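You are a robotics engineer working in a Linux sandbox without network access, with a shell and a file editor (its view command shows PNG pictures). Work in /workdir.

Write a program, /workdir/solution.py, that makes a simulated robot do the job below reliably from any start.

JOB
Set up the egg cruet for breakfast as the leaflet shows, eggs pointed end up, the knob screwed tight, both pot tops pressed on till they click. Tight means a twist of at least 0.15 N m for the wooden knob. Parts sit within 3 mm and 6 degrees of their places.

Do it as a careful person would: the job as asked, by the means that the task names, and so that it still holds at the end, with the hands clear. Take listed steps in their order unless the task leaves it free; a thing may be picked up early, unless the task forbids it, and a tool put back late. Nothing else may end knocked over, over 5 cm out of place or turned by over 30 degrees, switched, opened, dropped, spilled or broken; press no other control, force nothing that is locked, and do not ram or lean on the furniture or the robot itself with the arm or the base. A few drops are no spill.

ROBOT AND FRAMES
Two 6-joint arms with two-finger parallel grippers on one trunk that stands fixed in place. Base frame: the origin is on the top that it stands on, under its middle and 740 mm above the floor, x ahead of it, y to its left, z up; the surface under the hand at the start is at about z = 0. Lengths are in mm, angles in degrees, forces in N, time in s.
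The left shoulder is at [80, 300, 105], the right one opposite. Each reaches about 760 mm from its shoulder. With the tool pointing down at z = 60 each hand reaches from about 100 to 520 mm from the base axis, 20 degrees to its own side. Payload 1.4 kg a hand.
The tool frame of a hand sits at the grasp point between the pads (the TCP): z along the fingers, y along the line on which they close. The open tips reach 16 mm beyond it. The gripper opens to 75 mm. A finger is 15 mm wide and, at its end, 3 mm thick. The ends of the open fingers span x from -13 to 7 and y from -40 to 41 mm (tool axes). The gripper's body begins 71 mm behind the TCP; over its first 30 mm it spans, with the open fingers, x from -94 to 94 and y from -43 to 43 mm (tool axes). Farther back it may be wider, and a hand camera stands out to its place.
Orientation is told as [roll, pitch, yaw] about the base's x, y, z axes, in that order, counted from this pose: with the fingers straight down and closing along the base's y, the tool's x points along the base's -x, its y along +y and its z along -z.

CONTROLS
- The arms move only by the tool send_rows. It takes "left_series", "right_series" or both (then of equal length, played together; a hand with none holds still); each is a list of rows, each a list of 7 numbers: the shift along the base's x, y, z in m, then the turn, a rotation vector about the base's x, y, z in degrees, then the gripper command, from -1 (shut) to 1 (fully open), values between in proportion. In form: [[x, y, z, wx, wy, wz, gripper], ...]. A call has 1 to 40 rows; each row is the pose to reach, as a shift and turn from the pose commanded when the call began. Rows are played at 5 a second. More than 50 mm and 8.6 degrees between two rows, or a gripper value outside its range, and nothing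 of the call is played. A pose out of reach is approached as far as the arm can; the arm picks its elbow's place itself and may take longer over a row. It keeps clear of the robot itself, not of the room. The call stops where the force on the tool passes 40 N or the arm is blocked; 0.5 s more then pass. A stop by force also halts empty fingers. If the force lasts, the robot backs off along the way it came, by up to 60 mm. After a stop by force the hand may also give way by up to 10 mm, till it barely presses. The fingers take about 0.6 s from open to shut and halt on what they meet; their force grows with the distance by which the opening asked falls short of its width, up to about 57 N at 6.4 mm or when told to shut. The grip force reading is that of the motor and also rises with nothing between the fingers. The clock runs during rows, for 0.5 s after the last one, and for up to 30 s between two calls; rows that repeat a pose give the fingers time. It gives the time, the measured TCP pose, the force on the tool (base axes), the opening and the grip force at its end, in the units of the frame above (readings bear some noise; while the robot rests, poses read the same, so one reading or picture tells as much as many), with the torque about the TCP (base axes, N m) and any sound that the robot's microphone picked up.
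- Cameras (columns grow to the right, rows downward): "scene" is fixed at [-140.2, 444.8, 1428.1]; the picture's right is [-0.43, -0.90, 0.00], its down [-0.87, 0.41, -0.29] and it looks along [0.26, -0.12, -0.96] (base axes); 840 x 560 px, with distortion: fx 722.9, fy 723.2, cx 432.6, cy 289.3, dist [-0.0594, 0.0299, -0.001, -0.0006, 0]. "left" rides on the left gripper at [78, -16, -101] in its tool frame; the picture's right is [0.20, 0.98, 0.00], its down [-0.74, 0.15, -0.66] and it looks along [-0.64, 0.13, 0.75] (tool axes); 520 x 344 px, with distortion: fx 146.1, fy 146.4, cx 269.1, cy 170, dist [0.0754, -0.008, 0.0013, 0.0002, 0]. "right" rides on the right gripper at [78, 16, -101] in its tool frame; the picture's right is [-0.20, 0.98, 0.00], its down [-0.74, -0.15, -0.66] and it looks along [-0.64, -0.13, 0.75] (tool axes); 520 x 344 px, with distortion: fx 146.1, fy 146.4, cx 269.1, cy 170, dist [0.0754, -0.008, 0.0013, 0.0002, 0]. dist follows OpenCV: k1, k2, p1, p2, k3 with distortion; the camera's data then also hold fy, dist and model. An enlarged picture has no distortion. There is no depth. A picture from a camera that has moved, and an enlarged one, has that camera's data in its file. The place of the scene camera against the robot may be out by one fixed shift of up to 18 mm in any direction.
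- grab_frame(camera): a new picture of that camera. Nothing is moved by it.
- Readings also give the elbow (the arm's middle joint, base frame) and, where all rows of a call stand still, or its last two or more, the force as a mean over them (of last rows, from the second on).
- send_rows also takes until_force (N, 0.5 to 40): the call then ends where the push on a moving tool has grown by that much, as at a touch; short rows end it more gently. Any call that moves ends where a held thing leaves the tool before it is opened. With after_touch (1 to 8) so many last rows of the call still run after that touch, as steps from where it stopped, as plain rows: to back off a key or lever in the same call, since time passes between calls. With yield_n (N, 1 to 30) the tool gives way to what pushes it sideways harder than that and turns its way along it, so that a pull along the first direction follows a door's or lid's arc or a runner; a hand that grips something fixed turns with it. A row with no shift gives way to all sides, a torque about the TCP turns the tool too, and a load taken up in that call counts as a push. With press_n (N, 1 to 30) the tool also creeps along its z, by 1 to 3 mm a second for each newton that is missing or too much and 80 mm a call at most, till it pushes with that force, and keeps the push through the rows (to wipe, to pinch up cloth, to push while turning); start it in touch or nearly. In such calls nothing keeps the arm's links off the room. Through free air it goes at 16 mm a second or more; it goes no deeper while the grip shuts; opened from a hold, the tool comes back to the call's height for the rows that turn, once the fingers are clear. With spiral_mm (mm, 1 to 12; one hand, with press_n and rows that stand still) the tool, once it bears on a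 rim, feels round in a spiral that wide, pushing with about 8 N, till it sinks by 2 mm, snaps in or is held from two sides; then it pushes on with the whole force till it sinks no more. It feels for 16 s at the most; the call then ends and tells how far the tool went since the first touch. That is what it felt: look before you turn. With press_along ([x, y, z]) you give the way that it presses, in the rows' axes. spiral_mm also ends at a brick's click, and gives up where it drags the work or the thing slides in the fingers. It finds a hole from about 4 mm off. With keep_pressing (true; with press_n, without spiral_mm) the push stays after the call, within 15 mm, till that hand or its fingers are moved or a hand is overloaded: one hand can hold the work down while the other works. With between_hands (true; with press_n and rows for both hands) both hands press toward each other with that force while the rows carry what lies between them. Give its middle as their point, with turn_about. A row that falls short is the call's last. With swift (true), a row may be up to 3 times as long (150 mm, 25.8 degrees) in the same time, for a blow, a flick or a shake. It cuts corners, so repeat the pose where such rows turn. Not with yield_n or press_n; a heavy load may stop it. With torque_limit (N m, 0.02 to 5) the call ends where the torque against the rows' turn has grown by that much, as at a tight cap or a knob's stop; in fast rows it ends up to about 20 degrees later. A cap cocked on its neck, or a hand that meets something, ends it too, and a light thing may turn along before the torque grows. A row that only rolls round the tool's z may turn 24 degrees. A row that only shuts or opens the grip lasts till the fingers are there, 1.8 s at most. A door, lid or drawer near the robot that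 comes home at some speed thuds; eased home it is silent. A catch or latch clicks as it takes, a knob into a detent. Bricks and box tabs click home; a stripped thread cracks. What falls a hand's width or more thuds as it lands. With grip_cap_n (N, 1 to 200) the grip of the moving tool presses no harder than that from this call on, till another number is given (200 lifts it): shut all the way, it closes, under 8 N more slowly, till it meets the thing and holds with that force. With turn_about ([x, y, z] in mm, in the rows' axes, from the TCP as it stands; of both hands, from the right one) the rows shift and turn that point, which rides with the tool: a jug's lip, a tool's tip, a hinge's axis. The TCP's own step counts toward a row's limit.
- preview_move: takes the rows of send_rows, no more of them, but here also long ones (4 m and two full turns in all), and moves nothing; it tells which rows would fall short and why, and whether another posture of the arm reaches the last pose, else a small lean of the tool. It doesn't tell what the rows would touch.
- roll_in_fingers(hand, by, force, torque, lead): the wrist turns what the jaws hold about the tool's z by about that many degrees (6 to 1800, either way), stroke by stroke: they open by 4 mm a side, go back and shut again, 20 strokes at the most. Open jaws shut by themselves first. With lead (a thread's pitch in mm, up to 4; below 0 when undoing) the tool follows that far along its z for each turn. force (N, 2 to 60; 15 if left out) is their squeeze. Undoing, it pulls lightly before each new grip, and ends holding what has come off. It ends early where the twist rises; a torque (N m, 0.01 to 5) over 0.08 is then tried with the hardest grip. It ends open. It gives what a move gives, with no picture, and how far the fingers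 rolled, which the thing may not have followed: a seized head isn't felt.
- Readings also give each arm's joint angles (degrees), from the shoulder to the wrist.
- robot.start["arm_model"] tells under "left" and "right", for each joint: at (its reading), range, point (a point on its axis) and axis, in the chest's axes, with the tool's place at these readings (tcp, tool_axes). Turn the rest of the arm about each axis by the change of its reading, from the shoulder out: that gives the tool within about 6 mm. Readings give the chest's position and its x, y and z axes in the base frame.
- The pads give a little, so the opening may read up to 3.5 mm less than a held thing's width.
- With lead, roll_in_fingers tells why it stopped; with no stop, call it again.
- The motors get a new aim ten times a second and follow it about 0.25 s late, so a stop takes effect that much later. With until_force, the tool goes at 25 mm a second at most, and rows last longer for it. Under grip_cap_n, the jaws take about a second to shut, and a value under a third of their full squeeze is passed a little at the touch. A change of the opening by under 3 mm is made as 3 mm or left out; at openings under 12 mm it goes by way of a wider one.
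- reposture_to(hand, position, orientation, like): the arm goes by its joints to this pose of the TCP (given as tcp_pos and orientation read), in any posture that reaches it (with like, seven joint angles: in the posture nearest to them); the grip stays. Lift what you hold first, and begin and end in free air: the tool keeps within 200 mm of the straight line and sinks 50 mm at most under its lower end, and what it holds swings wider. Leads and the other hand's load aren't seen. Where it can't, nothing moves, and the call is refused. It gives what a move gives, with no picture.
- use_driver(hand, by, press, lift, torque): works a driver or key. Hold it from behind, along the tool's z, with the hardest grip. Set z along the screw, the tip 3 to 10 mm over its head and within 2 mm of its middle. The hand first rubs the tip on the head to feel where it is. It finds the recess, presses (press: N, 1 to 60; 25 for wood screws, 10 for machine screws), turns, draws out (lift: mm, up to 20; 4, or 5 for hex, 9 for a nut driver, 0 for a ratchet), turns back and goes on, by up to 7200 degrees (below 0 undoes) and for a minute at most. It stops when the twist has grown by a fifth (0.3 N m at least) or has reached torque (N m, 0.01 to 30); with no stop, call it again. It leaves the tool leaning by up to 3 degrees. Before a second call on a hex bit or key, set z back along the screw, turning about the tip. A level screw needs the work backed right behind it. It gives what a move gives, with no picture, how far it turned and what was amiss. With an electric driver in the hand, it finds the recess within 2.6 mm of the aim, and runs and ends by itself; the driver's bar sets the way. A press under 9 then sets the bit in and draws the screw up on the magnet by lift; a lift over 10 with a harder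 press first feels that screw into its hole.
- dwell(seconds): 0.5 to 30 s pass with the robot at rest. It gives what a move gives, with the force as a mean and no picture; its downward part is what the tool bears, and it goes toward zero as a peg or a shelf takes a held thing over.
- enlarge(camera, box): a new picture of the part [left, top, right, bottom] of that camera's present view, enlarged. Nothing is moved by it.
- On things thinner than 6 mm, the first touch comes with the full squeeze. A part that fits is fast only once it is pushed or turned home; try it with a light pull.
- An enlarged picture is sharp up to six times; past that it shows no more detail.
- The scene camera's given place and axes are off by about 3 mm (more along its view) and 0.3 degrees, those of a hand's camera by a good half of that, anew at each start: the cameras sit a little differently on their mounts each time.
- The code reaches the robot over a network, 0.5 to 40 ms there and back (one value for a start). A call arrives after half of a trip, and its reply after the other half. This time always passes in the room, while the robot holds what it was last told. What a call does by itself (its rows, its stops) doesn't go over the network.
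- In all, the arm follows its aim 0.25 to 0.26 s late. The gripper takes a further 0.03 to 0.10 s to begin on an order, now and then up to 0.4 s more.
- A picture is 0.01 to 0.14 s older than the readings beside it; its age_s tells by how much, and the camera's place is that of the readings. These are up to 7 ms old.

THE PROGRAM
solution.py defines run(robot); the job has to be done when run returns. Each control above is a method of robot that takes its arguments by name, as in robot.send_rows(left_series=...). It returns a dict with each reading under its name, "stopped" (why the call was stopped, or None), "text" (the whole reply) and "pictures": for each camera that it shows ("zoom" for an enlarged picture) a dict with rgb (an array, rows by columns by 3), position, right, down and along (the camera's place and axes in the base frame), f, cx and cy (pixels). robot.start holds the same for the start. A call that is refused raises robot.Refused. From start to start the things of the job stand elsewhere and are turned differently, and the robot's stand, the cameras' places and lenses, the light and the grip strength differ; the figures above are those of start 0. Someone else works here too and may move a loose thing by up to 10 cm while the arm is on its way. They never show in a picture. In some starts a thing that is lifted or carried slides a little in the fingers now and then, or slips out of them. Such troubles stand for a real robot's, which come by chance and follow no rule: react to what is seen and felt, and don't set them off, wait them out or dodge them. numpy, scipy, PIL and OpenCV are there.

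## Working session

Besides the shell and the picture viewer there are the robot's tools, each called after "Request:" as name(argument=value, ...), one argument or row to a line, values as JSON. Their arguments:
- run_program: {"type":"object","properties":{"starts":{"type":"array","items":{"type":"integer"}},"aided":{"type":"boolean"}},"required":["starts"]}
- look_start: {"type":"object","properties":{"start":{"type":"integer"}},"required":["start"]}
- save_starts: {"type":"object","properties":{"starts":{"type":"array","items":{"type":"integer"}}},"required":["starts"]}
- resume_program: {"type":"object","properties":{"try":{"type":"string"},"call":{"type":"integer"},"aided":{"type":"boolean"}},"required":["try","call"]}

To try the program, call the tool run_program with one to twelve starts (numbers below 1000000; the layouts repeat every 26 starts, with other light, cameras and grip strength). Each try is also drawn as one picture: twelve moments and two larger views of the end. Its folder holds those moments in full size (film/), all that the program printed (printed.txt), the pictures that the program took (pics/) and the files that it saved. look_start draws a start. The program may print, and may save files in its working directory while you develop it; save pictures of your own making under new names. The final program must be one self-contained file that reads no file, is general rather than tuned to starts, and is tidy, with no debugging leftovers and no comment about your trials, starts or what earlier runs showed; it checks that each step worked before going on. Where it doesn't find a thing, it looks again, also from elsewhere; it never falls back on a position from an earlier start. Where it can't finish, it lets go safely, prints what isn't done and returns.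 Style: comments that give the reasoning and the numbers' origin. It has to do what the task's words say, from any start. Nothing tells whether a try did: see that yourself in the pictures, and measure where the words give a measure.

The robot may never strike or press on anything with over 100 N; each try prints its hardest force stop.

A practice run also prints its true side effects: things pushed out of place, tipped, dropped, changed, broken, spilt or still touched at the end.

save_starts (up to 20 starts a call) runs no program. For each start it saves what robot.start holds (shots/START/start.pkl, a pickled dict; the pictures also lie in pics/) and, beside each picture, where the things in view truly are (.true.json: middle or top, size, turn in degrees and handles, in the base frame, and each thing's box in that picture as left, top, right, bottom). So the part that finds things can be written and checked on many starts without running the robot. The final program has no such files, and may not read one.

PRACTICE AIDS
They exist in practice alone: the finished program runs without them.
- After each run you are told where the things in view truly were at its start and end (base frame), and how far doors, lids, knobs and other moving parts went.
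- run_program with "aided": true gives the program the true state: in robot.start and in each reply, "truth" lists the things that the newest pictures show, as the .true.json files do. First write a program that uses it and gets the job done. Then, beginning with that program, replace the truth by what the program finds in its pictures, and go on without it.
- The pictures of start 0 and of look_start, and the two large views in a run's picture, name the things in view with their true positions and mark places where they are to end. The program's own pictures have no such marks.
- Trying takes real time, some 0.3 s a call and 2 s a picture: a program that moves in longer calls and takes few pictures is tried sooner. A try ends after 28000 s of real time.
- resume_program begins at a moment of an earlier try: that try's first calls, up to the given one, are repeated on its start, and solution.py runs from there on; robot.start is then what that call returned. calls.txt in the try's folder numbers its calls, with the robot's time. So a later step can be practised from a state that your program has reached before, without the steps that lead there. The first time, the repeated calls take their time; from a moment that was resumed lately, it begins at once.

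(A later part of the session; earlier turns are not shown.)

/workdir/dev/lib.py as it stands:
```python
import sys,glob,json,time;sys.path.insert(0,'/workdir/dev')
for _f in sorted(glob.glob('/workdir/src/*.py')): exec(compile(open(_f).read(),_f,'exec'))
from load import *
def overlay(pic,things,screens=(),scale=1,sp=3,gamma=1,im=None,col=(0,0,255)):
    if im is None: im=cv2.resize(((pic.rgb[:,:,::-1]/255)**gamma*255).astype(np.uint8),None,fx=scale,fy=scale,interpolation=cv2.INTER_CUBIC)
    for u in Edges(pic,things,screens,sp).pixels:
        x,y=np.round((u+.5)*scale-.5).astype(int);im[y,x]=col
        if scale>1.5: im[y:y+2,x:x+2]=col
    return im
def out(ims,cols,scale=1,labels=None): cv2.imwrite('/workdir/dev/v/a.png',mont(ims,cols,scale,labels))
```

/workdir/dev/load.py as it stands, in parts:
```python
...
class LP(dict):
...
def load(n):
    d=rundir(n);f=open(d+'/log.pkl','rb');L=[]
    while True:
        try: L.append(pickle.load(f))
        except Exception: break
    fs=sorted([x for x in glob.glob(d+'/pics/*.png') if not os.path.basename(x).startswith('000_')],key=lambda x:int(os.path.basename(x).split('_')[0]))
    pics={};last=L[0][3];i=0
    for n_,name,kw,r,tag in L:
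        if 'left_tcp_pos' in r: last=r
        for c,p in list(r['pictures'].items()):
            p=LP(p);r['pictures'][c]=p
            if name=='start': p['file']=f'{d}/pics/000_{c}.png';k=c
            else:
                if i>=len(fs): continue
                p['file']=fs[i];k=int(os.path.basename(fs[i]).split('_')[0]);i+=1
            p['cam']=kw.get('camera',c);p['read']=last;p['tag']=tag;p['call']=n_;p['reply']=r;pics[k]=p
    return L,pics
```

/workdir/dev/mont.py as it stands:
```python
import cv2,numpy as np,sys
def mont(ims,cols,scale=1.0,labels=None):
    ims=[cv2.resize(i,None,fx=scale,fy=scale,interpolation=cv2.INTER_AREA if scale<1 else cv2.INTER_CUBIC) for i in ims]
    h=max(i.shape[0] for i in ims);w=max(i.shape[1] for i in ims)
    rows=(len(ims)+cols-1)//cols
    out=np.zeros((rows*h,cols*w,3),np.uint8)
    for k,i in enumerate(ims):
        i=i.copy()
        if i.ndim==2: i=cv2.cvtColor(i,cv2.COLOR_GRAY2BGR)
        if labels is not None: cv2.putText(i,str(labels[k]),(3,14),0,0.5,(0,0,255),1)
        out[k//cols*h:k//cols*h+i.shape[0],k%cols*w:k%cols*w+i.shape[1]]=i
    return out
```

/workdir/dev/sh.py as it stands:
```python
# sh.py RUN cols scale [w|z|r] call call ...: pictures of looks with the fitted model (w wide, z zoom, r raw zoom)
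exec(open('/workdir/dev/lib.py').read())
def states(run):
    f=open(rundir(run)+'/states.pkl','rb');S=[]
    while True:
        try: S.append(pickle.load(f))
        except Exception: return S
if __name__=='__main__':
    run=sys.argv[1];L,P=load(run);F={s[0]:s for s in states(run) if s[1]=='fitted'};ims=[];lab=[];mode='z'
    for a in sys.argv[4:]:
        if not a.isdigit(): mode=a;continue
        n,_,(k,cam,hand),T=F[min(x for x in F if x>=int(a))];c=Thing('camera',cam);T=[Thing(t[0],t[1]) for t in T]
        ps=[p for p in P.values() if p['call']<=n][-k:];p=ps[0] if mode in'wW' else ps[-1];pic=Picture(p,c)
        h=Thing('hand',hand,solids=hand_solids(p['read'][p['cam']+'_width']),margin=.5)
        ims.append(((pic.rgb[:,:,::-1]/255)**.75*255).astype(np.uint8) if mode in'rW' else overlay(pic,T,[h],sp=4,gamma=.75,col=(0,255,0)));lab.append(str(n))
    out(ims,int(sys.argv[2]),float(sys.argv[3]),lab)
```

```bash
cd /workdir; python - <<'E'
s=open('dev/load.py').read()
a=s.index("    fs=sorted(");
s=s[:a]+'''    off=0 if os.path.exists(d+'/pics/000_scene.png') else min(n for n in range(1,9000) if os.path.exists(f'{d}/pics/{n+1:03d}_scene.png') and os.path.exists(f'{d}/pics/{n+2:03d}_left.png'))
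    pics={};last=L[0][3]
    for n_,name,kw,r,tag in L:
        if 'left_tcp_pos' in r: last=r
        for c,p in list(r['pictures'].items()):
            p=LP(p);r['pictures'][c]=p;p['file']=f'{d}/pics/{n_+off:03d}_{c}.png'
            p['cam']=kw.get('camera',c);p['read']=last;p['tag']=tag;p['call']=n_;p['reply']=r;pics[c if name=='start' else n_]=p
    return L,pics
'''
open('dev/load.py','w').write(s)
E
rm -f dev/v/a.png; python dev/sh.py 17 3 1.2 w 231 285 340
```

```text
[ WARN:0@0.310] global loadsave.cpp:275 findDecoder imread_('/workdir/runs/017_start16/pics/582_left.png'): can't open/read file: check file path/integrity
Traceback (most recent call last):
  File "/workdir/dev/sh.py", line 13, in <module>
    ps=[p for p in P.values() if p['call']<=n][-k:];p=ps[0] if mode in'wW' else ps[-1];pic=Picture(p,c)
                                                                                           ~~~~~~~^^^^^
  File "/workdir/src/c_vision.py", line 11, in __init__
    self.rgb, self.camera = np.asarray(data["rgb"]), camera
                                       ~~~~^^^^^^^
  File "/workdir/dev/load.py", line 9, in __missing__
    if k=='rgb': return cv2.imread(s['file'])[:,:,::-1].copy()
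                        ~~~~~~~~~~~~~~~~~~~~~^^^^^^^^^^
TypeError: 'NoneType' object is not subscriptable
```

View /workdir/dev/v/a.png

```text
The path /workdir/dev/v/a.png does not exist. Please provide a valid path.
```

```bash
cd /workdir; ls runs/017_start16/pics | grep png | tr '\n' ' ' | cut -c1500-1900; head -8 runs/017_start16/calls.txt | cut -c1-150; python - <<'E'
import sys,os;sys.path.insert(0,'dev')
from load import *
L,P=load(17)
print([(k,p['file'][-13:]) for k,p in P.items() if not os.path.exists(p['file'])][:5]);print([l[1] for l in L[:9]])
E
```

```text
om.png 575_left.png 576_zoom.png 578_left.png 579_zoom.png 581_left.png 582_zoom.png 585_left.png 586_zoom.png 588_left.png 589_zoom.png 591_left.png 592_zoom.png 594_left.png 595_zoom.png 600_left.png 601_zoom.png 603_left.png 604_zoom.png 606_left.png 607_zoom.png 609_left.png 610_zoom.png 612_left.png 613_zoom.png 615_left.png 616_zoom.png 618_left.png 619_zoom.png 621_left.png 622_zoom.png 626_
1 2.4 s send_rows
2 2.4 s enlarge
3 2.5 s grab_frame
4 5.7 s send_rows
5 5.8 s grab_frame
6 9.9 s send_rows
7 9.9 s grab_frame
8 13.2 s send_rows
[(27, '379_right.png'), (28, '/380_zoom.png'), (30, '382_right.png'), (31, '/383_zoom.png'), (33, '385_right.png')]
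['start', 'grab_frame', 'grab_frame', 'grab_frame', 'dwell', 'send_rows', 'send_rows', 'grab_frame', 'enlarge']
```

```bash
cd /workdir; python - <<'E'
s=open('dev/load.py').read()
a=s.index("    pics={};last");
s=s[:a]+'''    num=lambda x:int(os.path.basename(x).split('_')[0])
    fs=iter(sorted([x for x in glob.glob(d+'/pics/*.png') if num(x)>off],key=num))
    pics={};last=L[0][3]
    for n_,name,kw,r,tag in L:
        if 'left_tcp_pos' in r: last=r
        for c,p in list(r['pictures'].items()):
            p=LP(p);r['pictures'][c]=p;p['file']=f'{d}/pics/{off:03d}_{c}.png' if name=='start' else next(fs,'')
            p['cam']=kw.get('camera',c);p['read']=last;p['tag']=tag;p['call']=n_;p['reply']=r;pics[c if name=='start' else n_]=p
    return L,pics
'''
open('dev/load.py','w').write(s)
E
rm -f dev/v/a.png; python dev/sh.py 17 3 1.2 w 231 285 340
```

```text
(no output)
```

View /workdir/dev/v/a.png

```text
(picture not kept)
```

```bash
cd /workdir; cat dev/e10.py; grep -v "look\|held" runs/018_start16/say.txt | cut -c1-190 | head -34; grep -n "Seat" dev/e9.py
```

```text
def odd(r): return {k:v for k,v in r.items() if not k.startswith(('left','right','chest')) and k not in('text','t','truth','pictures') and v}
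def run(robot):
    robot=Rec(robot);job=Job(robot);load_state(job,STATE);base=job.one('base');arm=job.arms[1];knob=arm.held
    for e in job.all('egg'): e.pose=shift(Z,-5.)@e.pose
    def tr(): return [(t['name'][:5],t['centre'],t['yaw'],t['tilt']) for t in arm.reply.get('truth',[]) if 'knob' in t['name'] or 'base' in t['name']]
    def rep(w): say(w,(inv(base.pose)@arm.tool@arm.in_hand)[:3,3],'yaw',yaw_of(arm.tool),'F',arm.force,'T',arm.torque,arm.width,odd(arm.reply),tr())
    try:
        say('give',arm.give(),'lean',180-tilt_of(arm.tool))
        for k in range(3): arm.rise(-4.5,4.);rep('down')
        grip=shift(Z,21.5)@aim(0.,15.)@frame((1.,0,-7))
        for k in range(22):
            z=(arm.tool@arm.in_hand)[2,3]
            def at(a,dz=0): return frame(np.r_[base.p[:2],z+dz])@turn(Z,a)@grip
            A=arm.q[0]+np.arange(-120,121,4.);A=A[arm.slack(arm.joints(at(A)))>4]
            if k:
                a0=yaw_of(arm.tool);knob.pose=frame(np.r_[base.p[:2],z]);arm.bear(-2.);arm.set_jaws(42.);arm.held=None
                arm.play(arm.joints(at(np.linspace(A[0],A[-1],int(np.ptp(A)/8)+2)[1:])))
                knob.doubt=np.array([.5,.5,1.5,1,1,0])
                job.steer(arm,lambda:frame(np.r_[base.p[:2],knob.p[2]])@turn(Z,A[-1])@grip,lambda:knob.world(knob.skin(4.)),1.2)
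                say('knob',base.local(knob.p),tilt_of(knob.pose),knob.score,'base',base.p,yaw_of(base.pose),'range',A[[0,-1]])
                arm.set_jaws(0.,grip_cap_n=12);arm.held=knob;arm.in_hand=inv(arm.tool)@knob.pose;arm.bear(2.)
            span=(yaw_of(arm.tool)-A[0])%360;c=frame(np.r_[(arm.tool@arm.in_hand)[:2,3],0]);a=np.linspace(0,span,int(span/8)+2)[1:]
            ok=arm.play(arm.joints(shift(Z,-a/360*1.25)@c@turn(Z,-a)@inv(c)@arm.tool),torque_limit=0.25);rep('turned %d'%span)
            if k==0:
                arm.bear(-6.);rep('pull');job.look(arm,carry(arm.tool@arm.in_hand,knob.skin(4.)));arm.bear(6.);rep('back')
            if not ok:
                job.look(arm,carry(arm.tool@arm.in_hand,knob.skin(4.)));robot.state(job,'bring','stopped')
                if z<114.5: break
    except Trouble as e: say('TROUBLE',e);print(e)
4 give 2.89 lean 19.7
5 down [  0.23  -0.02 126.79] yaw 48.3 F [1.9 1.5 0.9] T [-0.01  0.09  0.  ] 24.5 {} [('cruet', [332.0, 21.0, 63.0], -87.0, 0)]
6 down [ -0.34   0.21 123.78] yaw 48.4 F [2.  1.3 2.1] T [-0.03  0.02 -0.02] 24.5 {} [('cruet', [332.0, 21.0, 63.0], -87.0, 0)]
7 down [  0.52  -0.11 119.69] yaw 48.37 F [2.5 1.8 2.8] T [-0.1   0.07  0.02] 24.5 {} [('cruet', [332.0, 21.0, 63.0], -87.0, 0)]
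8 turned 48 [  0.39   0.59 119.83] yaw 0.35 F [4.  4.7 3.6] T [-0.18  0.09  0.05] 24.5 {} [('cruet', [332.0, 21.0, 63.0], -87.0, 0)]
9 pull [ -0.01   0.19 120.47] yaw -0.17 F [ 0.6 -0.9 -4.7] T [0.04 0.07 0.05] 24.5 {} [('cruet', [332.0, 21.0, 63.0], -87.0, 0)]
12 back [  0.    -0.76 118.09] yaw -0.29 F [-1.4 -1.6  1. ] T [-0.03  0.05  0.02] 24.5 {} [('cruet', [332.0, 21.0, 63.0], -87.0, 0)]
17   steer [ 0.04  2.09  5.13  0.68 -0.24 -0.43]
20   steer [-0.35  0.71  1.18  0.16  0.12  0.01]
20 knob [  0.11   0.04 118.46] 0.63 0.75 base [331.36  20.97   0.  ] -86.97 range [-2.44 97.56]
23 turned 100 [ -0.51  -0.32 117.74] yaw -1.64 F [-1.  -0.1  1.6] T [-0.18 -0.12  0.08] 25.0 {} [('cruet', [332.0, 21.0, 63.0], -87.0, 0)]
28   steer [ 1.41 -0.21  0.65  0.23 -0.52 -0.33]
31   steer [-0.95 -1.26  0.18 -0.1   0.29  0.08]
34   steer [-0.2  -0.32 -0.25 -0.11  0.29  0.09]
34 knob [  0.13  -0.08 118.31] 0.67 0.78 base [331.31  20.59   0.  ] -87.02 range [-0.87 95.13]
37 turned 96 [ -0.32   0.45 117.84] yaw -0.46 F [-3.9 -4.5 -0.3] T [-0.12 -0.09  0.08] 25.1 {} [('cruet', [332.0, 21.0, 63.0], -87.0, 0)]
42   steer [ 0.86  0.37  0.19 -0.05 -0.57 -0.44]
42 knob [  0.11  -0.03 118.18] 0.57 0.78 base [331.31  20.69   0.  ] -87.04 range [-0.69 95.31]
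45 turned 95 [ -0.41  -0.27 117.47] yaw -0.06 F [-3.2 -3.8 -0.3] T [-0.16 -0.03  0.13] 25.1 {} [('cruet', [332.0, 21.0, 63.0], -87.0, 0)]
50   steer [ 0.92  0.3   1.15  0.24 -0.05 -0.72]
50 knob [  0.1    0.02 117.91] 0.5 0.78 base [331.43  20.89   0.  ] -87.04 range [-0.7 95.3]
53 turned 95 [ -0.58   0.45 117.62] yaw 0.14 F [3.8 3.9 4.4] T [ 0.03 -0.06  0.1 ] 25.0 {} [('cruet', [332.0, 21.0, 63.0], -87.0, 0)]
58   steer [ 0.59  0.21  1.14  0.38 -0.17 -0.68]
58 knob [  0.08   0.14 117.65] 0.52 0.78 base [331.34  20.87   0.  ] -87.04 range [-0.82 95.18]
61 turned 95 [ -1.4   -1.1  117.05] yaw -0.07 F [2.3 2.5 4.4] T [-0.04 -0.01  0.07] 24.6 {} [('cruet', [332.0, 21.0, 63.0], -87.0, 0)]
66   steer [ 0.92 -0.66  0.62  0.11 -0.47 -0.29]
66 knob [  0.24   0.09 117.44] 0.54 0.75 base [331.38  20.96   0.  ] -87.08 range [-0.38 95.62]
69 turned 95 [ -0.35   0.27 116.61] yaw 0.42 F [-0.7 -1.   1.2] T [-0.12 -0.08  0.06] 24.8 {} [('cruet', [332.0, 21.0, 63.0], -87.0, 0)]
74   steer [ 0.34  0.83  0.86  0.31 -0.31 -0.26]
74 knob [ -0.01   0.16 117.09] 0.52 0.76 base [331.32  20.87   0.  ] -87.11 range [-0.66 95.34]
77 turned 96 [ -0.78  -0.54 116.22] yaw -0.03 F [-5.2 -5.2 -0.4] T [-0.05 -0.12  0.08] 25.1 {} [('cruet', [332.0, 21.0, 63.0], -87.0, 0)]
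82   steer [ 0.87 -0.08  0.49  0.11 -0.15 -0.94]
82 knob [  0.17   0.11 116.89] 0.54 0.76 base [331.3   20.89   0.  ] -87.12 range [-0.61 95.39]
85 turned 95 [ -0.46  -0.28 116.22] yaw 0.12 F [-1.2  0.1  0.9] T [-0.14 -0.06  0.09] 25.1 {} [('cruet', [332.0, 21.0, 63.0], -87.0, 0)]
13:        job.bring(job.all('silver'),[Seat(job.one('salt'),shift(Z,46.),8.)],press)
14:        job.bring(job.all('gold'),[Seat(job.one('pepper'),shift(Z,46.),8.)],press)
15:        for c in sorted(job.all('cup'),key=lambda c:-norm(c.p-job.arms[0].foot[:3,3])): job.bring([e for e in job.all('egg') if e.seat.host.kind=='nest'],[Seat(c,shift(Z,30.5),14.5)])
16:        job.bring(job.all('gallery'),[Seat(base,shift(Z,96.),29.)])
17:        job.bring(job.all('knob'),[Seat(base,shift(Z,113.),12.)],lambda *a:False)
```

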